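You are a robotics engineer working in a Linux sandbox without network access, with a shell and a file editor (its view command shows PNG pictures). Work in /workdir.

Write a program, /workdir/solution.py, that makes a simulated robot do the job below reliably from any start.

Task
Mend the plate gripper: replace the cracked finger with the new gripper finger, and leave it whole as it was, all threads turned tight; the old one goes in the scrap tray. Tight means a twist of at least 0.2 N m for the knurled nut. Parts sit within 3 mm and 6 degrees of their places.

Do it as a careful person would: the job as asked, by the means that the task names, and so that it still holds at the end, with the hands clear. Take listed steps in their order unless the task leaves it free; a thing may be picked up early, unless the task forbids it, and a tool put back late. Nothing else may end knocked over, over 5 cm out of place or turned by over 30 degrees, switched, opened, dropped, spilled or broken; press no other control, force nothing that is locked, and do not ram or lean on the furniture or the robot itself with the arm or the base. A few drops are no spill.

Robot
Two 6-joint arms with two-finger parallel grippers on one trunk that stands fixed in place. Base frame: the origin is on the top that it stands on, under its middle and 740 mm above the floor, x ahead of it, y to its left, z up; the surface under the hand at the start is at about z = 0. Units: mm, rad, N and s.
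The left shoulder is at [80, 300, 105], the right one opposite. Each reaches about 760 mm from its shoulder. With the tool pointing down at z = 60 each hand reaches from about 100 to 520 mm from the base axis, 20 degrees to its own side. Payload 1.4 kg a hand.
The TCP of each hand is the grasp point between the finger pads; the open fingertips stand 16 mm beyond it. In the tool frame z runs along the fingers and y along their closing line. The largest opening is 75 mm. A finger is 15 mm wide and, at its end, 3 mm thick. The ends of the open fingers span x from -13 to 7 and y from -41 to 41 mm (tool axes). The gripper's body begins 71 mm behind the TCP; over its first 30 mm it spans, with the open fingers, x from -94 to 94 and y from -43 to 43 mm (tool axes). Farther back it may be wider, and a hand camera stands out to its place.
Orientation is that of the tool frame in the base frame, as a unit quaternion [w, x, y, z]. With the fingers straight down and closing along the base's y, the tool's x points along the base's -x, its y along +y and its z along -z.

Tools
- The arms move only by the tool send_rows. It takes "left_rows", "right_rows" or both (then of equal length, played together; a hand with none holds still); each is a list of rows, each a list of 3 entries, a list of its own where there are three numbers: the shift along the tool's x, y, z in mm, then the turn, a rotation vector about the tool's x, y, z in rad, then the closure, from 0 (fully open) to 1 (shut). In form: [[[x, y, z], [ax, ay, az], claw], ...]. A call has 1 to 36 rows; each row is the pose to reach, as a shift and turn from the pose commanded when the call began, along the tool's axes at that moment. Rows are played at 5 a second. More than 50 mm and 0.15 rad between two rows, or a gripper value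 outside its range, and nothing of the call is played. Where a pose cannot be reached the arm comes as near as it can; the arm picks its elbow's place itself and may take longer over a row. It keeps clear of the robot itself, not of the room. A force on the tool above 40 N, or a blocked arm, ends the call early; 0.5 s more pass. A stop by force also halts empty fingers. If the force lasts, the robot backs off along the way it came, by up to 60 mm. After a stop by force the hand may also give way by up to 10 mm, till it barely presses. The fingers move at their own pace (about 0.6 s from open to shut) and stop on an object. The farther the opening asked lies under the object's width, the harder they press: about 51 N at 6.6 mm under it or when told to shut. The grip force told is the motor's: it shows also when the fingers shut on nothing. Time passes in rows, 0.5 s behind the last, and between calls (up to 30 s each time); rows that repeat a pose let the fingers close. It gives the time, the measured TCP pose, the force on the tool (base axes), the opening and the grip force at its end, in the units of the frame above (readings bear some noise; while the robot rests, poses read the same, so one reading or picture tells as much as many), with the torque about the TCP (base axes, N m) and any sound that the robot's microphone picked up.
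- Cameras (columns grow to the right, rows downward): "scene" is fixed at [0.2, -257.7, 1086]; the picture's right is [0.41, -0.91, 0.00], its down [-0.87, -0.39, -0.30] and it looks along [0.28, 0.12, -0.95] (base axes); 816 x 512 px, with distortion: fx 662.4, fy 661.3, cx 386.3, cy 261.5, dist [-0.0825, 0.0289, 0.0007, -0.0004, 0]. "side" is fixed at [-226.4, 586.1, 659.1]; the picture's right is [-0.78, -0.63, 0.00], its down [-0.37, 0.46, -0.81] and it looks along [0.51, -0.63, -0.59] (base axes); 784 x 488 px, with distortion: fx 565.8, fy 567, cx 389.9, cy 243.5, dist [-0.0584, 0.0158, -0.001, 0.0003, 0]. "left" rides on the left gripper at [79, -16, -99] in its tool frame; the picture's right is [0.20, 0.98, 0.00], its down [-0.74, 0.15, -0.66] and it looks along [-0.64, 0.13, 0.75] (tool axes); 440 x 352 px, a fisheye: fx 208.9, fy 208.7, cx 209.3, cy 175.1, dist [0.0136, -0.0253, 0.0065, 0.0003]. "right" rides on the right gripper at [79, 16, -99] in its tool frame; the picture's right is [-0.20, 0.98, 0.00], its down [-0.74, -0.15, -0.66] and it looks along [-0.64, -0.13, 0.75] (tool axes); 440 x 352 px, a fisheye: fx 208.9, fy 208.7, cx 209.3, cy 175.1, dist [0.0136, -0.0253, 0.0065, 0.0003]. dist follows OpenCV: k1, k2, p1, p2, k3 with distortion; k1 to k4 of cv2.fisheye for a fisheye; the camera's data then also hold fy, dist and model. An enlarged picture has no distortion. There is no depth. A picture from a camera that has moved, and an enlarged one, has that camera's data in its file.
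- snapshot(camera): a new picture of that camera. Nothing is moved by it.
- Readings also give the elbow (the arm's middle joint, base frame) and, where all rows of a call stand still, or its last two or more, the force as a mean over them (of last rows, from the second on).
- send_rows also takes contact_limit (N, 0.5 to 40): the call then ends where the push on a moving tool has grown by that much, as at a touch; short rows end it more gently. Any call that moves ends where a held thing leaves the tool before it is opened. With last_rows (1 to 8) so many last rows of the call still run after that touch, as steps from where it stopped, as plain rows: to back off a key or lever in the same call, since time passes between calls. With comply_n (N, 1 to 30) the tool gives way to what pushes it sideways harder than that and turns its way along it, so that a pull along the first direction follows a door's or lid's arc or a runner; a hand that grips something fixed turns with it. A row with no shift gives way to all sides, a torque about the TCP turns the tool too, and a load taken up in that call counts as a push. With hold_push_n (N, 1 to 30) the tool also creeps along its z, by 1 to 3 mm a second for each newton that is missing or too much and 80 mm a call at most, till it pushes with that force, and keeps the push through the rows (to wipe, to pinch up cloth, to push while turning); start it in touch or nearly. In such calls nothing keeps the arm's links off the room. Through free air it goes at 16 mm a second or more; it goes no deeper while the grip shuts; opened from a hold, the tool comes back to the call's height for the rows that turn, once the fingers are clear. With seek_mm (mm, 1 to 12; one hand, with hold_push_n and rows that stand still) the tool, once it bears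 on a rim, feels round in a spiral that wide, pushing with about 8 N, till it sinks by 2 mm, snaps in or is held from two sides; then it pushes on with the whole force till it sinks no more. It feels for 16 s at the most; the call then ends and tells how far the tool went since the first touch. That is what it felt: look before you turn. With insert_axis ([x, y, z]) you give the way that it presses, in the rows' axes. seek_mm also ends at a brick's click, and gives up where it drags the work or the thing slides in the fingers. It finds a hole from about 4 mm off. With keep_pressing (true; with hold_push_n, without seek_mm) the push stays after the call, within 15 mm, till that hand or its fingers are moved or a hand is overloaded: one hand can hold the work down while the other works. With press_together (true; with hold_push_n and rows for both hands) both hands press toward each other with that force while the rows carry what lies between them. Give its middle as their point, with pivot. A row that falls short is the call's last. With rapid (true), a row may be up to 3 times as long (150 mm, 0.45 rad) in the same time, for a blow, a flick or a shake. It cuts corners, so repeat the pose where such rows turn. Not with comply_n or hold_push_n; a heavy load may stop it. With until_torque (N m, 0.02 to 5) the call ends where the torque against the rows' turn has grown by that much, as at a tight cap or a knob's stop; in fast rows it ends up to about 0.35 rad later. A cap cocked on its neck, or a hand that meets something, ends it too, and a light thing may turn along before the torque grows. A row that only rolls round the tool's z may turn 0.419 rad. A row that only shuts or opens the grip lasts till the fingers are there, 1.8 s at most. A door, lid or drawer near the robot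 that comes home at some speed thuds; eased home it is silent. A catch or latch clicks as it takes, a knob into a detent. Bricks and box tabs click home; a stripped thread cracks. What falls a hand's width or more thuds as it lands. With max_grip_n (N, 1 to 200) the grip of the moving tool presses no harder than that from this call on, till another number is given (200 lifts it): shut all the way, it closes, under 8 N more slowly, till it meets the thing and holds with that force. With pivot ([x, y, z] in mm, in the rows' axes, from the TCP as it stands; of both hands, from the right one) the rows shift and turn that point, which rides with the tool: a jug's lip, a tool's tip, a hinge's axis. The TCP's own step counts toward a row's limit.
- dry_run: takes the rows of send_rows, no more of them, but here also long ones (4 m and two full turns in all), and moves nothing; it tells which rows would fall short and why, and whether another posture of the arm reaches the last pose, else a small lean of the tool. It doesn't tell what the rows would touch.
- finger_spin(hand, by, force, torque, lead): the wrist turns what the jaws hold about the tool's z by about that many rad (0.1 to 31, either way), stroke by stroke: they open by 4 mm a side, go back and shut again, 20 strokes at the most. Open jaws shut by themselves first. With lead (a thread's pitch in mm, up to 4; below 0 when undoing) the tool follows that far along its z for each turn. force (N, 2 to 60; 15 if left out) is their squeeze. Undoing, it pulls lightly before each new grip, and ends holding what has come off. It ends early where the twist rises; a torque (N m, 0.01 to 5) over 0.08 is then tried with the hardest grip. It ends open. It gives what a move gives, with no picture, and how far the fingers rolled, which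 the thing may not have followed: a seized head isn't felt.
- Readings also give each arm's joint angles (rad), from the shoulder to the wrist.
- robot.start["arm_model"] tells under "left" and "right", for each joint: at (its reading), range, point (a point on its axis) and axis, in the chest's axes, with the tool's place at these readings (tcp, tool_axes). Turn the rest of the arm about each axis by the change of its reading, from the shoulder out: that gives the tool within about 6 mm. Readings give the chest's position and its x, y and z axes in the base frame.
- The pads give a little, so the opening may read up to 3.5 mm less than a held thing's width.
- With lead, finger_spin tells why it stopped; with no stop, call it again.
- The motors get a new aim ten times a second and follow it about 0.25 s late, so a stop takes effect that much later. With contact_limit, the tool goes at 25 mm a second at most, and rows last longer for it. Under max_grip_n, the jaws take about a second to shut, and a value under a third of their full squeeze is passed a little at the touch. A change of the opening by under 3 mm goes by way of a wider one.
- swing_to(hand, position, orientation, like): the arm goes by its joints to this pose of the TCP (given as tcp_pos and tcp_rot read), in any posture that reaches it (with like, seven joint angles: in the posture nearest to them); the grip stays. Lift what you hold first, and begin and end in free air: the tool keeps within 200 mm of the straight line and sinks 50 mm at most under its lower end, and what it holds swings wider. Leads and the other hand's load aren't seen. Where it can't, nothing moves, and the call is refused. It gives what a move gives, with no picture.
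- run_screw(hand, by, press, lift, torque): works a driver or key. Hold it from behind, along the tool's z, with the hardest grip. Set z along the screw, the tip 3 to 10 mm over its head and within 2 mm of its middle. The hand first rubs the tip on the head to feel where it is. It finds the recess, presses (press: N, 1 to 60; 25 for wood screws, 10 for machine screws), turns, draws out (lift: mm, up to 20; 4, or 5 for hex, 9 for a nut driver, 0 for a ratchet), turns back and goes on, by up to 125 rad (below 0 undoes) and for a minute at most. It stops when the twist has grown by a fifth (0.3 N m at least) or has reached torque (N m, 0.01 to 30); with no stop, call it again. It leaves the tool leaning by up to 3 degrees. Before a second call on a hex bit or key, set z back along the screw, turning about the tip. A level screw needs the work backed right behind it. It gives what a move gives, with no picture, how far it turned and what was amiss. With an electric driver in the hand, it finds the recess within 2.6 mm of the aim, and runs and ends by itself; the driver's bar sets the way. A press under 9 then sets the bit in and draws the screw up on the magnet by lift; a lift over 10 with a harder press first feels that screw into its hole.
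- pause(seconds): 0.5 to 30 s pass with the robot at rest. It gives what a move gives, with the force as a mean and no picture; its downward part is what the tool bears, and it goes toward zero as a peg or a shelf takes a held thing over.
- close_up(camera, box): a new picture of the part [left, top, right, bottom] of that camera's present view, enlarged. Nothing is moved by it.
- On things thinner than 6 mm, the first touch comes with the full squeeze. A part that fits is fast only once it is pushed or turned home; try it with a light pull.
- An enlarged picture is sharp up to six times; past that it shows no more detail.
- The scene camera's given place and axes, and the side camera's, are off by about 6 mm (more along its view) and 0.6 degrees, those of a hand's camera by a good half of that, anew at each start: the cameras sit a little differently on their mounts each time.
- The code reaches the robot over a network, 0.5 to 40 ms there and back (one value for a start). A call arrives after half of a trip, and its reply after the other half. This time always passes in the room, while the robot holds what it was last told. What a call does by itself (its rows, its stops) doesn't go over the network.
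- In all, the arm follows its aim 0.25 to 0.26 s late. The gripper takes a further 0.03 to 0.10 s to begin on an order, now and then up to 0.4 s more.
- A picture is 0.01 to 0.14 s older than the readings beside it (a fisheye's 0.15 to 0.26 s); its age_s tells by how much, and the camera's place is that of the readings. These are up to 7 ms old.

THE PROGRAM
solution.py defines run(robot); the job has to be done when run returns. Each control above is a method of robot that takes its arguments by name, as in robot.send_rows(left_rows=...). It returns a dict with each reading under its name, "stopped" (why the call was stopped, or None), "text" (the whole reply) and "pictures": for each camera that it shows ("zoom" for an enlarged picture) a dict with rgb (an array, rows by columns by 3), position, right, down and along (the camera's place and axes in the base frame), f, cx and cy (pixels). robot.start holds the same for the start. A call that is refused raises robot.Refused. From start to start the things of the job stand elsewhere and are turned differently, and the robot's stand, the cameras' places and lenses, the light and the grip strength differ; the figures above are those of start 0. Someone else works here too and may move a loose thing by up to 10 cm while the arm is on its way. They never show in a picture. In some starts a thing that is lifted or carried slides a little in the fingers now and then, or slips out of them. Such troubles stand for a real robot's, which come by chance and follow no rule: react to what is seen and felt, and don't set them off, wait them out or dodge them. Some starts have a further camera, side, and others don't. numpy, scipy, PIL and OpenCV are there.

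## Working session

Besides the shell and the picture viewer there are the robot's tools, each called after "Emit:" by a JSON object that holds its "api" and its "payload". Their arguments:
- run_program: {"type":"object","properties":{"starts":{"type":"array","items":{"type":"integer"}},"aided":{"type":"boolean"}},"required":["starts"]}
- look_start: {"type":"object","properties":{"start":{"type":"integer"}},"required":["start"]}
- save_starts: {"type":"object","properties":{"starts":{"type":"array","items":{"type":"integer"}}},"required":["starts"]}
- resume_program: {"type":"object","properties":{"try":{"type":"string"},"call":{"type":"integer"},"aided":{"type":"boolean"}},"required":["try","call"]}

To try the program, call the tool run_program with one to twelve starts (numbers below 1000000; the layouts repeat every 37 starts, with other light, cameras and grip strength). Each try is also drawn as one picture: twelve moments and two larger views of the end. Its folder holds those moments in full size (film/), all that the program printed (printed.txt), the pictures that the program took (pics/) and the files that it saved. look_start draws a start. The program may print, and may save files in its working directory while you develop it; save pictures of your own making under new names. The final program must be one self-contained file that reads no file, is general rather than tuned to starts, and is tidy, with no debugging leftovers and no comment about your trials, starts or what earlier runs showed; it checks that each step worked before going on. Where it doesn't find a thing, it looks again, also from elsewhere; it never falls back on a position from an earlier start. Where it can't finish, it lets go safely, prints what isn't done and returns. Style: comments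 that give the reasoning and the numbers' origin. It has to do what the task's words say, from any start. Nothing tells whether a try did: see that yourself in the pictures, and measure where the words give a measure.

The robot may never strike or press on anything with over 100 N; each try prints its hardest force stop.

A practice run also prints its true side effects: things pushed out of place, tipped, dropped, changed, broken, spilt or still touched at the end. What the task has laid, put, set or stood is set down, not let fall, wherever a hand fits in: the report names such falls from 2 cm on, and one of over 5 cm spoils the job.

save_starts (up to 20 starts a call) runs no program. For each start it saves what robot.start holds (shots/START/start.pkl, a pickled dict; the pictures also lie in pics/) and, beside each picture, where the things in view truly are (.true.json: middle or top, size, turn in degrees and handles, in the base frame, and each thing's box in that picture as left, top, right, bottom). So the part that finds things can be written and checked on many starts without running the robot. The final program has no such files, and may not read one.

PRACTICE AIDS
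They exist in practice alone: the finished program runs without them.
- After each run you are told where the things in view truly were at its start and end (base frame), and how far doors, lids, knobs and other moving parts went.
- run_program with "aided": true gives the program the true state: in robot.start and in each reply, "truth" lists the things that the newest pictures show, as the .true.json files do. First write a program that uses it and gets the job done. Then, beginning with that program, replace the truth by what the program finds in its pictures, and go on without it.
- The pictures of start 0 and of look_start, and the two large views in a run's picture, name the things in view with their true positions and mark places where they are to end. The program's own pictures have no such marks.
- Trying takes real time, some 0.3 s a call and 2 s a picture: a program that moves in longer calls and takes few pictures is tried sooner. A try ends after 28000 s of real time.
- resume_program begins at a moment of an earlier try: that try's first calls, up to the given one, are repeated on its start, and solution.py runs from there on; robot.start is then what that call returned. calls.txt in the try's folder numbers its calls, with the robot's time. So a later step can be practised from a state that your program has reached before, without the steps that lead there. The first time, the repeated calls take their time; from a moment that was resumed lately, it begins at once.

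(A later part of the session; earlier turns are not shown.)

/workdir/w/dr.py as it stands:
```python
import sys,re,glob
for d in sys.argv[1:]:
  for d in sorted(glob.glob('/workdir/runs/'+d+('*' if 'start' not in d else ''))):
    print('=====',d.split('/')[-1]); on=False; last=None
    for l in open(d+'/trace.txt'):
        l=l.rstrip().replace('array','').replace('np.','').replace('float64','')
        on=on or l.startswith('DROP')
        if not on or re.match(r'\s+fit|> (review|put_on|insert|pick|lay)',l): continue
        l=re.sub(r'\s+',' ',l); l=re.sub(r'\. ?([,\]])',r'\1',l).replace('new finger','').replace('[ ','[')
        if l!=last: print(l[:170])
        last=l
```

```bash
cd /workdir && cat src/g_hands.py src/h_nut.py
```

```text
# ---------------------------------------------------------------- handling parts

class Handler(Planner):
    """Takes parts up, carries them and puts them down or on, looking before and after each move."""

    def expect(self, arm, thing):
        if not self.look(arm, thing):
            raise Lost(thing)

    def take(self, arm, part, grip):
        """Notes that the shut jaws hold a part. They have drawn it to their middle, and rolled it square
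        to the nearest faces that are as far apart as they are."""
        hold = min(part.holds, key=lambda hold: norm(hold - grip[:3, 3]))
        part.T, part.holder = inv(arm.tool()) @ part.T, arm
        part.T[1, 3] -= apply(part.T, hold)[1]
        askew = wrapped(4 * np.arctan2(grip[2, 1], grip[1, 1])) / 4
        if part is not self.nut and abs(grip[0, 1]) < 0.5 and abs(askew) > 0.1:
            rolled = [part.T @ nudge([*hold, roll, 0, 0]) @ pose(-np.array(hold))
                      for roll in (askew, askew - np.sign(askew) * np.pi / 2)]
            part.T = min(rolled, key=lambda T: abs(part.width(inv(T)) - arm.opening))
        part.held, arm.load, arm.held_width = part.T, part, arm.opening

    def let_go(self, arm, jaw_room=JAW_ROOM):
        part = arm.load
        part.T, part.holder, arm.load = part.where(), None, None
        arm.relax()
        arm.grip(arm.opening + jaw_room)

    def reach_for(self, arm, part, grip):
        """Brings the open jaws down round a part, as far as they get; gives the pose that they were meant for."""
        self.use(arm)
        arm.grip(part.width(grip) + (JAW_ROOM if self.serves(arm, part, grip, part.T) else TIGHT_ROOM))
        self.travel(arm, backed(part.T @ grip, HOVER))
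        for _ in range(3):
            self.expect(arm, part)
            above = backed(part.T @ grip, HOVER - 8)
            aside = norm(twist(inv(above) @ arm.tool())[:2])
            arm.go(above)
            if aside < 4:  # else the picture was taken too far aside to trust
                break
        if arm.go(part.T @ grip, 40):
            raise Lost(part)
        return part.T @ grip

    def grasp(self, arm, part, grip):
        goal, opening = self.reach_for(arm, part, grip), arm.opening
        if arm.height() > goal[2, 3] + 6:  # a jaw has landed on something
            raise Lost(part)
        arm.settle(goal, 1.0)
        if apply(goal, arm.hull(opening))[:, 2].min() < 3.5:  # only the tips can hold it, so they feel for the table
            arm.go(raised(goal, -3), 20)
        arm.grip(0)
        if not CLAMP_THICK - PAD_GIVE < arm.opening < part.width(grip) + PAD_GIVE:  # no part is thinner than the clamp
            arm.grip(opening)
            raise Lost(part)
        self.take(arm, part, grip)

    def pick(self, arm, part, grip):
        self.grasp(arm, part, grip)
        arm.go(raised(arm.tool(), self.lift_off(part.where()) + 3), 30)
        self.look(arm, part)

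    def shift(self, part):
        """Slides a part away from something low that it lies against. A jaw may stand on that, and pinch its top."""
        arm, grip = next((option for height in (2, 5) for option in self.options(part) if self.serves(
            option[0], part, option[1], raised(part.T, height), TIGHT_ROOM)), (None, None))
        if arm is None:
            raise Trouble("no hand gets at the %s" % part.name)
        goal, opening = self.reach_for(arm, part, grip), arm.opening
        points = apply(part.T, part.shape.points)
        way = max(lathe(0, 0, (25, 0), sides=12), key=lambda way: sum(self.room(points + k * way, part) for k in (1, 2)))
        arm.grip(0)
        arm.go(pose(way) @ goal, 25)
        arm.relax()
        arm.grip(opening)
        part.T = pose(way) @ part.T
        raise Lost(part)

    def lay(self, arm, part, goal, end=None):
        """Sets the held part down on a level surface, from where it may tip on to pose end."""
        self.travel(arm, raised(goal @ inv(part.T), 22))
        self.look(arm, part)
        tool = goal @ inv(part.T)
        tips = apply(tool, arm.hull(arm.opening))[:, 2].min()
        # Aimed 3 mm too low, which is about 3 N on this soft arm, so that it surely touches.
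        arm.go(raised(tool, max(apply(goal, part.shape.corners)[:, 2].min() - tips, 0) - 3), 30, hold=2)
        self.let_go(arm, JAW_ROOM * (1 if end is None else 2))
        part.T = goal if end is None else end
        arm.go(backed(tool, HOVER))
        self.expect(arm, part)

    def lower(self, arm, part, seat, top, aim, enough):
        """Lowers the held part over a pin whose top is at that height; tells whether it got under enough.
        A pin's chamfer catches 1.8 mm, and the gears' play may leave the hand farther off than that. The arm
        is too soft to slide a part about on the pin, but for its wrist, so it lifts it and aims anew by the picture."""
        allowance = np.zeros(6)
        for attempt in range(5):
            for height in [top + 3, aim][attempt == 0:]:
                arm.go(moved(raised(seat, height - seat[2, 3]), allowance) @ inv(part.T), 20)
            if attempt:
                arm.rock(0.06)  # moves the part by 3 mm to each side
            self.look(arm, part)
            at = part.where()
            if at[2, 3] < enough:
                return True
            if abs(at[2, 3] - top) < 9:  # it stands on the pin, which tells its distance from the camera
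                ray = at[:3, 3] - arm.camera()[:3, 3]
                at = pose(ray * (np.clip(at[2, 3], top, top + 2) - at[2, 3]) / ray[2]) @ at
                part.T = part.held = inv(arm.tool()) @ at
            allowance = np.clip(allowance + 0.7 * gap(at, seat) * [1, 1, 0, 0, 0, 1], -4, 4)
        return False

    def insert(self, arm, part, seat):
        """Lowers the held part over the stud, by the sight of both in one picture; tells whether it went on."""
        def above_stud(height):
            return raised(seat, STUD_TOP + height - seat[2, 3]) @ inv(part.T)

        self.travel(arm, above_stud(14))
        for height in (5, 3):
            if not (self.look(arm, part) or self.look(arm, part)):
                return False
            arm.go(above_stud(height), 20)
        # The soft arm presses with about 1 N for each mm that it is aimed too low. The nut stops on its thread.
        if self.lower(arm, part, seat, STUD_TOP, STUD_TOP - 7, STUD_TOP - 3.5) and (
                part is self.nut or self.lower(arm, part, seat, PIN_TOP, seat[2, 3] - 5, seat[2, 3] + 3)):
            return True
        arm.go(above_stud(10), 30)
        return False

    def bring(self, part, goals, float_by):
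        """Gets a part into a hand that can take it to one of the goals; gives the arm and that goal."""
        for _ in range(5):
            try:
                if part.misses % 3 == 2 and not self.on_stud(part.T):
                    self.shift(part)
                arm, grip, goal, final = self.plan(part, goals, float_by)
                if not part.holder:
                    self.pick(arm, part, grip)
            finally:
                part.misses = 0 if part.holder else part.misses + 1
            if norm(twist(grip @ part.T)[3:]) > 0.2:  # it has rolled or pivoted in the jaws, so the plan may not hold
                continue
            if final:
                return arm, goal
            self.lay(arm, part, goal)
        raise Trouble("no way was found to carry the %s" % part.name)

    def set_aside(self, part, suits=lambda T: True, choice=300):
        arm, goal = self.bring(part, list(islice(filter(suits, self.free_places(part, part.centre())), choice)), FLOAT)
        self.lay(arm, part, goal)

    def tip_over(self, part):
        """Gives a part a quarter turn towards the right way up: it is set down tilted past its balance.
        That is at 0.5 rad for a finger on its edge, and at 0.9 and 1.0 for the nut on its side and on its head."""
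        roll, stance = roll_of(part.stance()), part.stance()
        way, angle = -np.sign(roll), 0.95 if abs(roll) < 2 else 1.2
        places = [T @ inv(stance) for T in islice(self.free_places(part, part.centre()), 300)]
        arm, goal = self.bring(part, [T @ part.lying(roll + way * angle) for T in places], FLOAT)
        self.lay(arm, part, goal, goal @ inv(part.lying(roll + way * angle)) @ part.lying(roll + way * np.pi / 2))

    def turn_over(self, part):
        """Turns a finger over like a page. Held by its head, it is swung till it points down and 0.25 rad beyond.
        Then its tip is set on the table, which pivots it on in the jaws while the head comes down."""
        hold, length, past = nudge([HEAD, 0, FINGER_THICK / 2, roll_of(part.stance()), 0, 0]), HEAD - TIP, 1.8

        def swing(T):
            """The tool's poses, for the angles that the finger goes through. It pivots 12 mm beyond the TCP."""
            return [backed(T @ hold @ downward(
                (length * (np.cos(max(a, past)) - np.cos(past)), 0,
                 length * np.sin(a) + np.interp(a, [0, 0.1, past - 0.2, past, np.pi], [0, 12, 12, -3, -3])),
                0, np.interp(a, [0, past, 2.2, np.pi], [-0.5, past - 0.5, past - 0.5, 0.3])), 12)
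                for a in np.linspace(0, np.pi, 41)]

        def able(T):
            return [arm for arm in self.arms if all(
                self.clear(arm, raised(tool, 5), part.width(grip) + JAW_ROOM, part) for tool in swing(T)[::4])]

        grip = swing(np.eye(4))[0]
        if not (self.on_table(part) and able(part.T)):
            errors = [flat(x, y, 0, x * y / 1500) for x in (10, -10) for y in (10, -10)]  # in laying it down
            return self.set_aside(part, lambda T: all(able(T @ error) for error in errors), 20)
        arm = able(part.T)[0]
        self.grasp(arm, part, grip)
        T = self.rested(part, part.where())
        arm.send([], 3, max_grip_n=12)  # enough to carry it level, and under 1 N at its tip pivots it
        try:
            arm.follow(arm.through(swing(T)[1:]), 2)
            self.let_go(arm)
        finally:
            arm.send([], 1, max_grip_n=200)
        part.T = T @ nudge([2 * HEAD - length * (1 + np.cos(past)), 0, FINGER_THICK, 0, np.pi, 0])
        arm.go(backed(arm.tool(), HOVER))
        self.expect(arm, part)

    def right(self, part):
        """One step towards getting a part the right way up."""
        upside_down = abs(roll_of(part.stance())) > 2
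        self.turn_over(part) if upside_down and part is not self.nut else self.tip_over(part)


# ---------------------------------------------------------------- turning a nut

PITCH = 1.0      # of the thread
THREAD = 6.2     # how far above its seat the nut comes free
FIRMNESS = 0.65  # once it is seated, its twist grows by up to that many N m a rad


class Spanner:
    """A hand at work on a nut. It turns it in strokes about the stud, between the yaws low and high.
    The TCP lies off the wrist's axis, so all joints take part, and the camera keeps them centred."""

    def __init__(self, handler, nut):
        self.handler, self.nut, self.seat = handler, nut, handler.seat(nut)
        self.width = nut.width(downward((0, 0, NUT_GRIP)))
        self.opening = self.width + JAW_ROOM
        arms = sorted(handler.arms, key=lambda arm: arm.distance(self.seat[:3, 3]))
        strokes = [(arm,) + self.widest_stroke(arm) for arm in arms]
        self.arm, self.low, self.high = max(strokes, key=lambda stroke: round(stroke[2] - stroke[1]))
        if self.high - self.low < 0.8:
            raise Trouble("no hand can turn the %s" % nut.name)
        self.strokes = int(2 * np.pi * (THREAD + 3) / PITCH / (self.high - self.low - 0.15))  # with three turns to spare

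    def at(self, yaw, above=0.0):
        """The tool's pose on the nut, or so far above that."""
        return self.seat @ downward((0, 0, NUT_GRIP + self.nut.unscrewed + above), yaw)

    def widest_stroke(self, arm):
        runs = [[]]
        for yaw in arm.bearing(self.seat[:3, 3]) - heading(self.seat) + np.arange(-2, 2, 0.1):
            tools = [self.seat @ downward((0, 0, NUT_GRIP + height), yaw) for height in (0, 12)]
            if all(self.handler.clear(arm, tool, self.opening, self.nut) for tool in tools):
                runs[-1].append(yaw)
            else:
                runs.append([])
        run = max(runs, key=len) or [0]
        return run[0], run[-1]

    def yaw(self):
        middle = (self.low + self.high) / 2
        return middle + wrapped(heading(inv(self.seat) @ self.arm.tool()) - np.pi - middle)

    def approach(self, *yaws):
        """Looks from above at each of the yaws, as the arm's errors differ there, and goes down at the last."""
        self.handler.use(self.arm)
        self.arm.grip(self.opening)
        for yaw in yaws:
            self.handler.travel(self.arm, self.at(yaw, HOVER - 5))
            if not (self.handler.look(self.arm) or self.handler.look(self.arm)):
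                raise Trouble("the %s hand's camera has lost the plate gripper" % self.arm.side)
        self.handler.expect(self.arm, self.nut)
        self.arm.go(self.at(yaws[-1]), 40)
        self.handler.look(self.arm)

    def swing(self, end, above=0.0, pace=0.125):
        """Turns the hand to a yaw, by pace a row; gives how far it came."""
        start = self.yaw()
        yaws = np.linspace(start, end, int(abs(end - start) / pace) + 2)[1:]
        self.arm.follow(self.arm.through([self.at(yaw, above) for yaw in yaws]), rapid=pace > ROW[1])
        return self.yaw() - start

    def check_grip(self):
        if abs(self.arm.opening - self.width) > PAD_GIVE:  # the jaws have missed the nut or slipped off it
            self.leave()
            raise Lost()

    def close(self):
        self.arm.grip(0)
        self.check_grip()

    def turn_nut(self, end, above, pace=0.125):
        turned = self.swing(end, above, pace)
        self.nut.unscrewed = np.clip(self.nut.unscrewed + PITCH * turned / (2 * np.pi), 0, THREAD)
        self.nut.T = raised(self.seat, self.nut.unscrewed)
        self.check_grip()

    def open(self):
        self.arm.relax()
        self.arm.grip(self.opening)

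    def return_to(self, yaw, count):
        """Lets go and swings back for the next stroke, higher, since a fast hand strays and the clamp
        is close below. Every fourth time the camera checks the centring."""
        self.open()
        self.swing(yaw, 6, pace=0.3)
        if count % 4 == 3:
            self.handler.look(self.arm)
        self.arm.go(self.at(yaw), 40)

    def leave(self):
        self.open()
        self.arm.go(self.at(self.yaw(), HOVER))

    def undo(self):
        """Turns the nut off its thread, and ends holding it above the stud."""
        arm, nut = self.arm, self.nut
        self.approach(self.high, self.low)
        for count in range(self.strokes):
            self.close()
            before = arm.height()
            grip = downward((0, 0, before - NUT_SEAT - nut.unscrewed), self.low)

            def rises(yaw, pull):
                """Aimed that much too high, the hand pulls lightly. On its thread the nut gives by under 1.5 mm."""
                self.turn_nut(yaw, pull, pace=0.2)
                return arm.height() - before > 0.7 * pull

            # Once it is free it may jam if it is turned on, so near the thread's end it is tried first.
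            if nut.unscrewed > THREAD - 0.6 and rises(self.low, 9) or rises(self.high, 4) and rises(self.high, 9):
                nut.T, nut.unscrewed = arm.tool() @ inv(grip), THREAD
                return self.handler.take(arm, nut, grip)
            self.return_to(self.low, count)
        raise Trouble("the nut doesn't come off")

    def tighten(self, twist, most):
        """One stroke of at most so many rad, till the nut resists with that twist; gives the twist that it came to.
        The twist is read at rest, between steps too short to pass 0.6 N m, where the jaws slip off."""
        # The open hand turns a little first, so that the joints' friction shows as it will in the stroke.
        self.swing(self.high - 0.15)
        friction, end = self.arm.torque, max(self.yaw() - most, self.low)
        self.close()
        felt = twist
        for _ in range(15):
            slack = 2 * np.pi * max(self.nut.unscrewed / PITCH - 1, 0)  # it can't seat before the last turn
            give = 0.1 * max(felt, 0)  # of the wrist
            goal = self.yaw() - slack - 0.06 - (twist - felt) / FIRMNESS
            self.turn_nut(max(goal, end) - give, -4 if slack else 0)  # pressing lightly, so that the thread takes
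            felt = friction - self.arm.torque
            if felt >= twist or goal <= end:
                break
        return felt

    def do_up(self, twist):
        """Turns the nut on till it resists with that twist, and does so again at a new grip."""
        self.approach(self.low, self.high)
        felt = 0.0
        for count in range(self.strokes + 2):
            before, felt = felt, self.tighten(twist, np.inf)
            if min(before, felt) >= twist:
                return True
            self.return_to(self.high, count)
        return False
```

```bash
cd /workdir && cat src/i_job.py
```

```text
# ---------------------------------------------------------------- the job

TIGHT = 0.2  # N m, from the task


class Job(Handler):
    """Works out each next step from where the things are, so that it can carry on after a mishap."""

    def __init__(self, robot):
        super().__init__(robot)
        self.fitted = []  # the parts that were put on, and seen to sit right
        self.tight = []   # the nuts whose twist was measured
        self.tried_other = self.inspected = False

    def scrapped(self):
        if self.tray.T is None or self.old.T is None or self.old.holder:
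            return False
        corners = apply(inv(self.tray.T) @ self.old.T, self.old.shape.corners)
        return (np.abs(corners) < [95, 55, 32]).all()

    def undo_nut(self):
        spanner = Spanner(self, self.nut)
        spanner.undo()
        spanner.arm.go(raised(spanner.arm.tool(), self.lift_off(self.nut.where()) + 3), 30)
        self.look(spanner.arm, self.nut)

    def scrap(self):
        places = [flat(0, 0, TRAY_FLOOR, yaw + aside) @ self.old.stance() for aside in (0, 0.25, -0.25) for yaw in (0, np.pi)]
        arm, goal = self.bring(self.old, [self.tray.T @ place for place in places], FLOAT)
        place = inv(self.tray.T) @ goal
        self.travel(arm, raised(goal @ inv(self.old.T), 50))
        self.expect(arm, self.tray)
        self.lay(arm, self.old, self.tray.T @ place)

    def put_on(self, part):
        if part.stance() is not part.stances[0]:
            return self.right(part)
        yaws = np.arange(12) * np.pi / 6 if part is self.nut else [0]
        arm, seat = self.bring(part, [self.seat(part) @ flat(0, 0, 0, yaw) for yaw in yaws], 0)
        if not self.insert(arm, part, seat):
            return self.set_aside(part)  # to take it afresh
        self.let_go(arm)
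        part.T = raised(seat, THREAD * (part is self.nut))
        arm.go(raised(arm.tool(), HOVER))
        self.expect(arm, part)
        if self.seated(part, THREAD * (part is self.nut)):
            self.fitted.append(part)

    def do_up_nut(self):
        spanner = Spanner(self, self.nut)
        tight = spanner.do_up(TIGHT + 0.18)  # the joints' friction varies by 0.1 N m
        spanner.leave()
        self.expect(spanner.arm, self.nut)
        if tight and self.seated(self.nut):
            self.tight.append(self.nut)
        else:  # it has jammed or hasn't taken, and comes off again
            self.fitted.remove(self.nut)

    def check_other_nut(self):
        """All threads are to end tight. This one is turned by less than the 30 degrees that count as a change."""
        spanner = Spanner(self, self.other_nut)
        spanner.approach(spanner.high)
        self.tried_other = True
        if spanner.tighten(TIGHT + 0.15, 0.4) > TIGHT:
            self.tight.append(self.other_nut)
        spanner.leave()

    def step(self):
        """Does the next thing; tells whether there was one."""
        in_the_way = [part for part in (self.nut, self.clamp) if not self.on_table(part)]
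        to_fit = [part for part in (self.new, self.clamp, self.nut) if part not in self.fitted]
        if self.nut in to_fit and not self.nut.holder and self.on_stud(self.nut.T):
            self.undo_nut()
        elif not self.scrapped():
            self.set_aside(in_the_way[0]) if in_the_way else self.scrap()
        elif to_fit:
            self.put_on(to_fit[0])
        elif self.nut not in self.tight:
            self.do_up_nut()
        elif not self.tried_other:
            self.check_other_nut()
        elif not self.inspected:
            self.review()
            self.inspected = True
        else:
            return False
        return True

    def work(self):
        self.survey()
        troubles, mishap = [], False
        for _ in range(40):  # the job has ten steps; the rest is for mishaps
            try:
                if mishap:
                    self.review()
                    self.fitted = [part for part in self.fitted if self.on_stud(part.T)]
                mishap = False
                if not self.step():
                    return
            except Lost as lost:
                self.missing.update(lost.args)
                mishap = True
            except Trouble as trouble:  # it may come of a thing that isn't where it was thought to be
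                troubles, mishap = troubles + [trouble], True
                if len(troubles) > 3:
                    raise
        raise Trouble("too much went wrong")

    def stand_down(self):
        """Sets down what is still held, else just where it is, and takes the hands out of the way."""
        for arm in self.arms:
            with suppress(Trouble, Lost):
                if arm.load:
                    self.set_aside(arm.load)
            if arm.load:
                arm.go(self.rested(arm.load, arm.load.where()) @ inv(arm.load.T), 30)
                self.let_go(arm)
                arm.go(backed(arm.tool(), HOVER))
            self.park(arm)

    def undone(self):
        checks = [(self.scrapped(), "the cracked finger is not in the tray")]
        checks += [(part in self.fitted, "the %s is not fitted" % part.name) for part in (self.new, self.clamp)]
        checks += [(nut in self.tight, "the %s is not known to be tight" % nut.name) for nut in (self.nut, self.other_nut)]
        return [text for done, text in checks if not done]


def run(robot):
    job = Job(robot)
    for stage in (job.work, job.stand_down):
        try:
            stage()
        except (Trouble, Lost, robot.Refused) as trouble:
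            print("Stopped:", trouble)
    print("Not done: " + "; ".join(job.undone()) if job.undone() else "The plate gripper is mended.")
```

```bash
cd /workdir && sed -i "s/        if not on or re.match(r'/        if 'stops so far' in l and 'stopped' not in l and 'heard' not in l: continue\n        if not on or re.match(r'/" w/dr.py && for s in 21 22; do python3 w/dr.py 038_start$s | cut -c1-150; done
```

```text
===== 038_start21
DROP from [300. -245. 108] roll -25 t 330.7
!! Lost [''] in put_on send t 333.4
 find_part  : (True, (([329, -218, 5]), ([-178, 16, 0])), ([331.0, -213.0, 6.0], 80.0, 180))
> turn_over  t=338.0
> set_aside  20.00 t=338.0
 plan  10.00: ('right', 'relay', ([400, 127, 11]), 50, 'grip', ([-57.5, -2, -5.5, -0.4, 0, -3.1]))
 plan  10.00: ('left', 'final', ([347, 280, 11]), -40, 'grip', ([-57.5, -2, -5.5, -0, 0, -3.1]))
> turn_over  t=489.7
!! Lost [''] in turn_over expect t 523.3
 find_part  : (True, (([317, 295, 4]), ([1, 2, 139])), ([320.0, 302.0, 6.0], 49.0, 0))
 plan  0.00: ('left', 'relay', ([339, 72, 0]), 169, 'grip', ([-57.5, -2, 16.2, -3.1, 0, 0]))
 plan  0.00: ('right', 'final', ([216, -164, 37]), 0, 'grip', ([-57.5, -2, 16.2, -0, -2.6, -0]))
!! Lost [''] in pick grasp t 652.7
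 find_part  : (True, (([399, 63, 10]), ([-1, -31, 166])), ([403.0, 68.0, 6.0], 79.0, 0))
 plan  0.00: ('right', 'final', ([216, -164, 37]), 0, 'grip', ([-70, -2, 16.2, -0, -2.6, -0]))
DROP from [364. -30. 135] roll -38 t 738.5
 [372] ('send_rows', 739.9, ['heard: thud'])
!! Lost [''] in put_on send t 741.4
 find_part  : (True, (([368, -22, 11]), ([4, 18, 171])), ([372.0, -15.0, 12.0], 82.0, 0))
 plan  0.00: ('right', 'final', ([216, -164, 37]), 0, 'grip', ([-88, -0.9, 8.3, 2.9, -0, -0]))
!! Trouble ['no way was found to carry the '] in plan plan t 800.5
 plan  0.00: ('right', 'relay', ([200, -476, 0]), -165, 'grip', ([-87.4, -0.4, 11.6, -3.1, 0.1, 0.2]))
 plan  0.00: ('right', 'final', ([216, -164, 37]), 0, 'grip', ([-57.5, -2, 16.2, -0, -2.6, -0]))
DROP from [257. -458. 114] roll -19 t 874.1
 [448] ('send_rows', 875.5, ['heard: thud'])
!! Lost [''] in put_on send t 876.8
 find_part  : (True, (([255, -443, 6]), ([-1, 0, -134])), ([257.0, -438.0, 6.0], 136.0, 0))
 plan  0.00: ('right', 'final', ([216, -164, 37]), 0, 'grip', ([-57.5, -2, 16.2, 0, 3.1, 0]))
DROP from [270. -414. 105] roll 24 t 928.6
 [481] ('send_rows', 930.0, ['heard: thud'])
!! Lost [''] in put_on send t 931.3
 find_part  : (True, (([259, -413, 13]), ([4, 4, -127])), ([261.0, -408.0, 11.0], 143.0, 4))
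 plan  0.00: ('right', 'final', ([216, -164, 37]), 0, 'grip', ([-57.5, -2, 8.4, 0, 3.1, 0]))
DROP from [276. -332. 95] roll 25 t 985.4
!! Lost [''] in put_on send t 988.3
 find_part  : (True, (([279, -337, 7]), ([1, 2, -106])), ([281.0, -332.0, 9.0], 164.0, 2))
 plan  0.00: ('right', 'final', ([216, -164, 37]), 0, 'grip', ([-57.5, -2, 16.2, 0, 3.1, 0]))
DROP from [258. -263. 90] roll -1 t 1044.7
!! Lost [''] in put_on send t 1047.7
 find_part  : (True, (([217, -280, 12]), ([-83, 44, -45])), ([219.0, -274.0, 12.0], 123.0, 90))
> tip_over  t=1053.6
 plan  10.00: ('right', 'final', ([311, -493, 7]), -57, 'grip', ([-57.5, -12.8, 5.4, 0, 2.2, 2.2]))
 plan  0.00: ('right', 'final', ([216, -164, 37]), 0, 'grip', ([-57.5, -2, 16.2, 0, 3.1, 0]))
DROP from [294. -348. 110] roll 39 t 1138.6
!! Lost [''] in put_on send t 1141.5
 find_part  : (True, (([289, -372, 5]), ([3, -1, -36])), ([290.0, -367.0, 6.0], -126.0, 0))
 plan  0.00: ('right', 'final', ([216, -164, 37]), 0, 'grip', ([-70, -2, 16.2, 0, 3.1, 0]))
DROP from [275. -304. 110] roll 34 t 1187.3
 [632] ('send_rows', 1188.7, ['heard: thud'])
!! Lost [''] in put_on send t 1190.2
 find_part clamp : (False, False, ([331.0, -357.0, 5.0], -80.0, 0))
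 find_part  : (True, (([290, -314, 21]), ([-166, 58, 4])), ([292.0, -309.0, 20.0], 52.0, 176))
> turn_over  t=1194.5
> set_aside  20.00 t=1194.5
 plan  10.00: ('right', 'final', ([261, -489, 11]), -8, 'grip', ([-57.5, -2, 2.3, -0, 0, -3.1]))
DEV TIME CAP
t 1260.9
calls 680 cpu 596
===== 038_start22
DROP from [271. -221. 80] roll 23 t 357.0
!! Lost [''] in put_on send t 359.8
 find_part  : (True, (([268, -221, 22]), ([177, 25, 0])), ([278.0, -213.0, 23.0], 107.0, 180))
> turn_over  t=366.3
> set_aside  20.00 t=366.3
!! Trouble ['no way was found to carry the '] in plan plan t 366.3
> turn_over  t=366.3
> set_aside  20.00 t=366.3
!! Trouble ['no way was found to carry the '] in plan plan t 366.3
> turn_over  t=366.3
> set_aside  20.00 t=366.3
> shift  t=366.3
!! Lost [''] in shift shift t 495.6
 find_part  : (False, False, ([266.0, -231.0, 23.0], 108.0, 180))
 find_part  : (True, (([255, -241, 28]), ([121, 18, 11])), ([266.0, -231.0, 23.0], 108.0, 180))
> tip_over  t=813.7
 plan  10.00: ('right', 'final', ([321, -491, 7]), -13, 'grip', ([-88, 1.5, 5.4, -0.3, -2.1, 2.1]))
!! Lost [''] in pick expect t 968.9
 find_part  : (True, (([255, -241, 26]), ([150, 22, 7])), ([266.0, -231.0, 23.0], 108.0, 180))
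> turn_over  t=978.3
> set_aside  20.00 t=978.3
 plan  10.00: ('left', 'final', ([342, 345, 11]), 47, 'grip', ([-10, 0, -5.5, -0, 0, -3.1]))
!! Lost [''] in pick expect t 1161.3
 find_part  : (True, (([255, -241, 26]), ([150, 22, 7])), ([266.0, -231.0, 23.0], 108.0, 180))
> turn_over  t=1173.9
> set_aside  20.00 t=1173.9
> shift  t=1173.9
DEV TIME CAP
t 1327.0
calls 391 cpu 1182
```

```bash
cd /workdir && for s in 4 6; do python3 w/dr.py 038_start$s | cut -c1-150; done;  python3 w/dr.py 038_start2 | tail -22 | cut -c1-150
```

```text
===== 038_start4
DROP from [204. -204. 91] roll 1 t 319.4
!! Lost [''] in put_on send t 322.4
 find_part  : (True, (([203, -199, 26]), ([11, -3, -31])), ([196.0, -202.0, 23.0], -121.0, 0))
 plan  0.00: ('right', 'final', ([325, -108, 37]), 0, 'grip', ([-57.5, -1.4, 8.3, -0, 3.1, -0.3]))
DROP from [223. -186. 90] roll 1 t 371.9
!! Lost [''] in put_on send t 374.7
 find_part  : (True, (([222, -183, 26]), ([9, -2, -27])), ([215.0, -186.0, 23.0], -117.0, 0))
 plan  0.00: ('right', 'final', ([325, -108, 37]), 0, 'grip', ([-57.5, -1.5, 8.3, -0, 3.1, -0.3]))
DROP from [227. -186. 81] roll 30 t 426.1
!! Lost [''] in put_on send t 428.8
 find_part  : (True, (([236, -206, 23]), ([-173, -3, -13])), ([230.0, -208.0, 20.0], 91.0, 171))
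> turn_over  t=435.0
> set_aside  20.00 t=435.0
 plan  10.00: ('right', 'final', ([242, -522, 11]), -89, 'grip', ([-57.5, -3.1, -5.4, 0, 0.2, 3.1]))
 [272] ('send_rows', 509.6, ['stopped in row 11 (right hand): the held thing left the tool; the commanded pose is now the measured one'])
!! Lost [''] in lay send t 510.3
 find_part clamp : (False, False, ([310.0, -261.0, 5.0], -30.0, 0))
 find_part  : (True, (([286, -254, 19]), ([-176, 17, 4])), ([279.0, -255.0, 19.0], 79.0, 175))
> turn_over  t=515.9
> set_aside  20.00 t=515.9
 plan  10.00: ('right', 'final', ([300, -458, 11]), -71, 'grip', ([-57.5, -2, 2.3, -0, 0, -3.1]))
> turn_over  t=624.8
 [356] ('send_rows', 652.1, ['stops so far: 1, the hardest at 40 N', 'stopped in row 7 (right hand): the force on the tool passed its limit at 40 N (t
 plan  0.00: ('right', 'relay', ([299, -387, 0]), -131, 'grip', ([-57.5, -2, 16.2, -3.1, 0, 0]))
 plan  0.00: ('right', 'final', ([325, -108, 37]), 0, 'grip', ([-57.5, -2, 16.2, -0, -2.9, -0]))
DROP from [338. -280. 117] roll 19 t 728.8
 [411] ('send_rows', 730.6, ['heard: thud', 'stops so far: 1, the hardest at 40 N'])
!! Lost [''] in put_on send t 731.9
 find_part  : (True, (([382, -319, 6]), ([-0, 1, -162])), ([375.0, -320.0, 6.0], 107.0, 0))
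 plan  0.00: ('right', 'relay', ([298, -386, 0]), -132, 'grip', ([-57.5, -2, 16.2, -3.1, 0, 0]))
 plan  0.00: ('right', 'final', ([325, -108, 37]), 0, 'grip', ([-57.5, -2, 16.2, -0, -2.9, -0]))
DROP from [325. -220. 97] roll 22 t 825.8
!! Lost [''] in put_on send t 828.9
 find_part  : (True, (([331, -221, 15]), ([-21, 7, -62])), ([325.0, -222.0, 13.0], -153.0, 11))
 plan  0.00: ('right', 'final', ([325, -108, 37]), 0, 'grip', ([-57.5, -2, 16.2, 0, 3.1, 0]))
DROP from [319. -190. 122] roll 15 t 888.9
 [504] ('send_rows', 890.6, ['heard: thud', 'stops so far: 1, the hardest at 40 N'])
!! Lost [''] in put_on send t 892.1
 find_part  : (True, (([275, -243, 20]), ([-160, 78, 4])), ([268.0, -244.0, 20.0], 38.0, 175))
> turn_over  t=896.9
> set_aside  20.00 t=896.9
 plan  10.00: ('right', 'final', ([269, -501, 11]), -82, 'grip', ([-57.5, -2, 2.3, -0, 0, -3.1]))
> turn_over  t=1000.7
 plan  0.00: ('right', 'relay', ([367, -320, 0]), 40, 'grip', ([-70, -2, 16.2, 3.1, -0, 0.4]))
 plan  0.00: ('right', 'final', ([325, -108, 37]), 0, 'grip', ([-57.5, -2, 16.2, 0, 3.1, 0]))
DROP from [314. -354. 88] roll -21 t 1093.3
!! Lost [''] in put_on send t 1096.4
 find_part  : (True, (([323, -356, 5]), ([-156, -88, 1])), ([316.0, -357.0, 6.0], 149.0, 180))
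> turn_over  t=1105.1
> set_aside  20.00 t=1105.1
 plan  10.00: ('right', 'final', ([310, -434, 11]), -61, 'grip', ([-57.5, -2, -5.5, -0, 0, -3.1]))
> turn_over  t=1189.0
DEV TIME CAP
t 1200.1
calls 651 cpu 676
===== 038_start6
DROP from [385. -216. 108] roll 38 t 364.9
!! Lost [''] in put_on send t 367.6
 find_part  : (True, (([396, -154, 5]), ([2, -0, 1])), ([402.0, -153.0, 6.0], -89.0, 0))
!! Trouble ['no hand gets at the '] in plan plan t 372.6
> shift  t=372.6
!! Lost [''] in shift shift t 416.9
 find_part  : (True, (([380, -160, 5]), ([2, -0, 0])), ([386.0, -160.0, 6.0], -89.0, 0))
 plan  0.00: ('right', 'final', ([313, -108, 37]), 0, 'grip', ([-57.5, -2, 16.2, 0, 3.1, 0]))
DROP from [377. -161. 110] roll 37 t 478.4
 [260] ('send_rows', 479.7, ['heard: thud'])
!! Lost [''] in put_on send t 481.2
 find_part  : (True, (([377, -161, 12]), ([-90, -4, 3])), ([383.0, -161.0, 12.0], -175.0, 90))
> tip_over  t=486.6
 plan  10.00: ('right', 'final', ([375, -389, 7]), -25, 'grip', ([-57.5, -5, 5.4, 0, 2.2, 2.2]))
 plan  0.00: ('right', 'final', ([313, -108, 37]), 0, 'grip', ([-57.5, -2, 16.2, 0, 3.1, 0]))
DROP from [324. -297. 85] roll -22 t 573.4
!! Lost [''] in put_on send t 576.2
 find_part knurled nut : (True, (([329, -256, 9]), ([-1, 1, -102])), ([336.0, -256.0, 9.0], -124.0, 0))
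 find_part  : (True, (([313, -347, 5]), ([-177, 16, -1])), ([319.0, -347.0, 6.0], 80.0, 180))
> turn_over  t=582.3
> set_aside  20.00 t=582.3
 plan  10.00: ('right', 'final', ([301, -458, 11]), -71, 'grip', ([-57.5, -2, -5.5, -0, 0, -3.1]))
!! Lost [''] in pick send t 658.4
 [360] ('send_rows', 659.4, ['stopped in row 3 (right hand): the held thing left the tool; the commanded pose is now the measured one'])
 find_part  : (True, (([313, -348, 5]), ([-177, 19, -0])), ([320.0, -347.0, 6.0], 78.0, 180))
> turn_over  t=664.4
> set_aside  20.00 t=664.4
 plan  10.00: ('right', 'final', ([299, -459, 11]), -72, 'grip', ([-70, -2, -5.5, -0, 0, -3.1]))
> turn_over  t=738.7
 [409] ('send_rows', 766.6, ['stops so far: 1, the hardest at 40 N', 'stopped in row 6 (right hand): the force on the tool passed its limit at 40 N (t
 plan  0.00: ('right', 'final', ([313, -108, 37]), 0, 'grip', ([-10, 0, 16.2, -0, -2.9, -0]))
!! Lost [''] in pick expect t 788.5
 find_part  : (True, (([276, -428, 10]), ([-15, -21, 104])), ([282.0, -430.0, 6.0], 16.0, 0))
 plan  0.00: ('right', 'relay', ([315, -320, 0]), 76, 'grip', ([-70, -2, 16.2, -3.1, 0, 0]))
 plan  0.00: ('right', 'final', ([313, -108, 37]), 0, 'grip', ([-57.5, -2, 16.2, 0, 3.1, 0]))
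 [474] ('send_rows', 884.2, ['stops so far: 1, the hardest at 40 N', 'stopped in row 8 (right hand): the held thing left the tool; the commanded pose 
!! Lost [''] in put_on send t 884.9
 find_part  : (True, (([302, -376, 5]), ([2, 2, 76])), ([309.0, -375.0, 6.0], -14.0, 0))
 plan  0.00: ('right', 'final', ([313, -108, 37]), 0, 'grip', ([-57.5, -2, 16.2, 0, 3.1, 0]))
DROP from [309. -378. 88] roll 3 t 951.0
!! Lost [''] in put_on send t 953.7
 find_part  : (True, (([302, -376, 5]), ([2, 2, 76])), ([309.0, -375.0, 6.0], -14.0, 0))
 plan  0.00: ('right', 'final', ([313, -108, 37]), 0, 'grip', ([-57.5, -2, 16.2, 0, 3.1, 0]))
DROP from [312. -333. 91] roll -15 t 1012.2
!! Lost [''] in put_on send t 1015.4
 find_part knurled nut : (True, (([312, -246, 9]), ([3, -5, 180])), ([318.0, -245.0, 9.0], -113.0, 3))
 find_part  : (True, (([312, -334, 5]), ([2, 1, 55])), ([319.0, -333.0, 6.0], -35.0, 0))
 plan  0.00: ('right', 'final', ([313, -108, 37]), 0, 'grip', ([-57.5, -2, 16.2, 0, 3.1, 0]))
DROP from [316. -317. 111] roll -16 t 1073.5
 [582] ('send_rows', 1075.2, ['heard: thud', 'stops so far: 1, the hardest at 40 N'])
!! Lost [''] in put_on send t 1076.8
 find_part  : (True, (([314, -313, 5]), ([2, 1, 50])), ([321.0, -312.0, 6.0], -40.0, 0))
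 plan  0.00: ('right', 'final', ([313, -108, 37]), 0, 'grip', ([-57.5, -2, 16.2, 0, 3.1, 0]))
DROP from [307. -261. 112] roll -22 t 1126.2
!! Lost [''] in put_on send t 1128.8
 find_part  : (True, (([334, -353, 5]), ([-178, -14, -0])), ([340.0, -353.0, 6.0], 99.0, 180))
> turn_over  t=1136.5
> set_aside  20.00 t=1136.5
 plan  10.00: ('right', 'final', ([250, -501, 11]), -81, 'grip', ([-57.5, -2, -5.5, -0, 0, -3.1]))
DEV TIME CAP
t 1223.0
calls 633 cpu 663
!! Lost [''] in shift shift t 993.3
 find_part  : (True, (([302, -266, 11]), ([-10, -23, 129])), ([295.0, -261.0, 6.0], 40.0, 0))
 plan  0.00: ('right', 'final', ([322, -15, 37]), 1, 'grip', ([-88, -1.5, 16.2, 3, -0, 0.8]))
!! Lost [''] in pick grasp t 1039.6
 find_part  : (True, (([302, -266, 11]), ([-10, -23, 129])), ([295.0, -261.0, 6.0], 40.0, 0))
 plan  0.00: ('right', 'final', ([322, -15, 37]), 1, 'grip', ([-10, 0, 16.2, 0, 3.1, 0]))
DROP from [304. -261. 106] roll -26 t 1101.0
 [602] ('send_rows', 1102.4, ['heard: thud', 'stops so far: 1, the hardest at 40 N'])
!! Lost [''] in put_on send t 1103.9
 find_part  : (True, (([321, -232, 4]), ([-62, -169, 2])), ([315.0, -224.0, 6.0], -131.0, 180))
> turn_over  t=1113.8
> set_aside  20.00 t=1113.8
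!! Trouble ['there is no room for the '] in plan plan t 1113.8
> turn_over  t=1113.8
> set_aside  20.00 t=1113.8
!! Trouble ['there is no room for the '] in plan plan t 1113.8
> turn_over  t=1113.8
> set_aside  20.00 t=1113.8
> shift  t=1113.8
DEV TIME CAP
t 1224.9
calls 630 cpu 636
```

```bash
cd /workdir && cat w/calls.py; grep -n "turn_over" -A14 runs/038_start2/trace.txt | sed -n 17,40p | cut -c1-330
```

```text
import pickle,numpy as np,sys
from scipy.spatial.transform import Rotation
np.set_printoptions(precision=1,suppress=True,linewidth=200)
run,side,a,b=sys.argv[1:5]; name=sys.argv[5] if len(sys.argv)>5 else 'knurled nut'
L=pickle.load(open(f'/workdir/runs/{run}/log.pkl','rb'))
for i in range(int(a),int(b)+1):
    n,k,r=L[i]
    if not isinstance(r,dict) or side+'_tcp_pos' not in r: continue
    p=np.array(r[side+'_tcp_pos']); R=Rotation.from_quat(np.roll(r[side+'_tcp_rot'],-1)).as_matrix()
    ts=[t for t in r.get('truth',[]) if t['name']==name]; t=min(ts,key=lambda t:np.linalg.norm(np.array(t['centre'])-p)) if ts else {}
    print(i,n[:4],len(k.get(side+'_rows',[])),p,'q6 %.2f'%r[side+'_joint angles'][6],'F',np.round(r[side+'_contact_force']),'M %.2f'%(np.array(r[side+'_torque'])@R[:,2]),'w',r[side+'_gripper_width'],'|',t.get('centre'),t.get('yaw'),t.get('tilt') or '',(r.get('stopped') or '')[11:17],(r.get('stopped') or '').split(': ')[-1][4:14])
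217-   fit134 [428] measure new finger 0.93/232 d [ 0.4 -0.5  1.5] [ 0.3 -1.4  0.1]
218-   [439] ('send_rows', 798.3, ['stops so far: 1, the hardest at 40 N', 'stopped in row 6 (right hand): the force on the tool passed its limit at 40 N (the readings are from after the stop); the commanded pose is now the measured one'])
219-   [440] ('swing_to', 799.0, ['stops so far: 1, the hardest at 40 N'])
220-   [441] ('send_rows', 799.8, ['stops so far: 1, the hardest at 40 N'])
221-   [442] ('send_rows', 801.1, ['stops so far: 1, the hardest at 40 N'])
222-   [443] ('send_rows', 801.8, ['stops so far: 1, the hardest at 40 N'])
223-   [444] ('send_rows', 803.4, ['stops so far: 1, the hardest at 40 N'])
224-   [445] ('pause', 804.4, ['stops so far: 1, the hardest at 40 N'])
225-   fit135 [447] locate  0.70/354 d [-3.3  0.6  5.6] [ 0.8 -0.4  1. ]
226-   fit136 [447] measure new finger 0.61/155 d [-10.5   2.9   0.1] [ 0.1  0.8 -2.1]
227-   fit137 [447] measure new finger 0.67/169 d [-10.1   2.3   0.6] [-3.5  1.6 -2. ]
228-> put_on new finger t=804.4
229-  plan new finger  0.00: ('right', 'final', array([322., -15.,  37.]), 1, 'grip', array([-88. ,  -1.5,  16.2,   3. ,  -0. ,   0.8]))
--
433:> turn_over new finger t=1113.8
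434-> set_aside new finger  20.00 t=1113.8
435-!! Trouble ['there is no room for the new finger'] in plan plan t 1113.8
436-> review  t=1113.8
437-   fit225 [616] confirm leaflet 1.00/101 d [-0.  0.  0.] [-0. -0. -0.]
438-   fit226 [617] confirm scrap tray 0.77/277 d [0.2 0.4 0.9] [ 0.1 -0.1  0. ]
439-   fit227 [618] confirm spares rest 0.84/129 d [-0.1  0.  -0.3] [-0.   0.1  0. ]
440-   fit228 [619] confirm knurled nut 0.65/65 d [ 0.2 -0.  -0.2] [-0.  -0.6 -0. ]
441-   fit229 [620] confirm clamp 0.98/171 d [-0.3  0.2  0.8] [-0.   0.   0.1]
442-   fit230 [621] confirm cracked finger 0.95/242 d [-0.2 -0.6  1.1] [-0.9 -0.1 -0. ]
```

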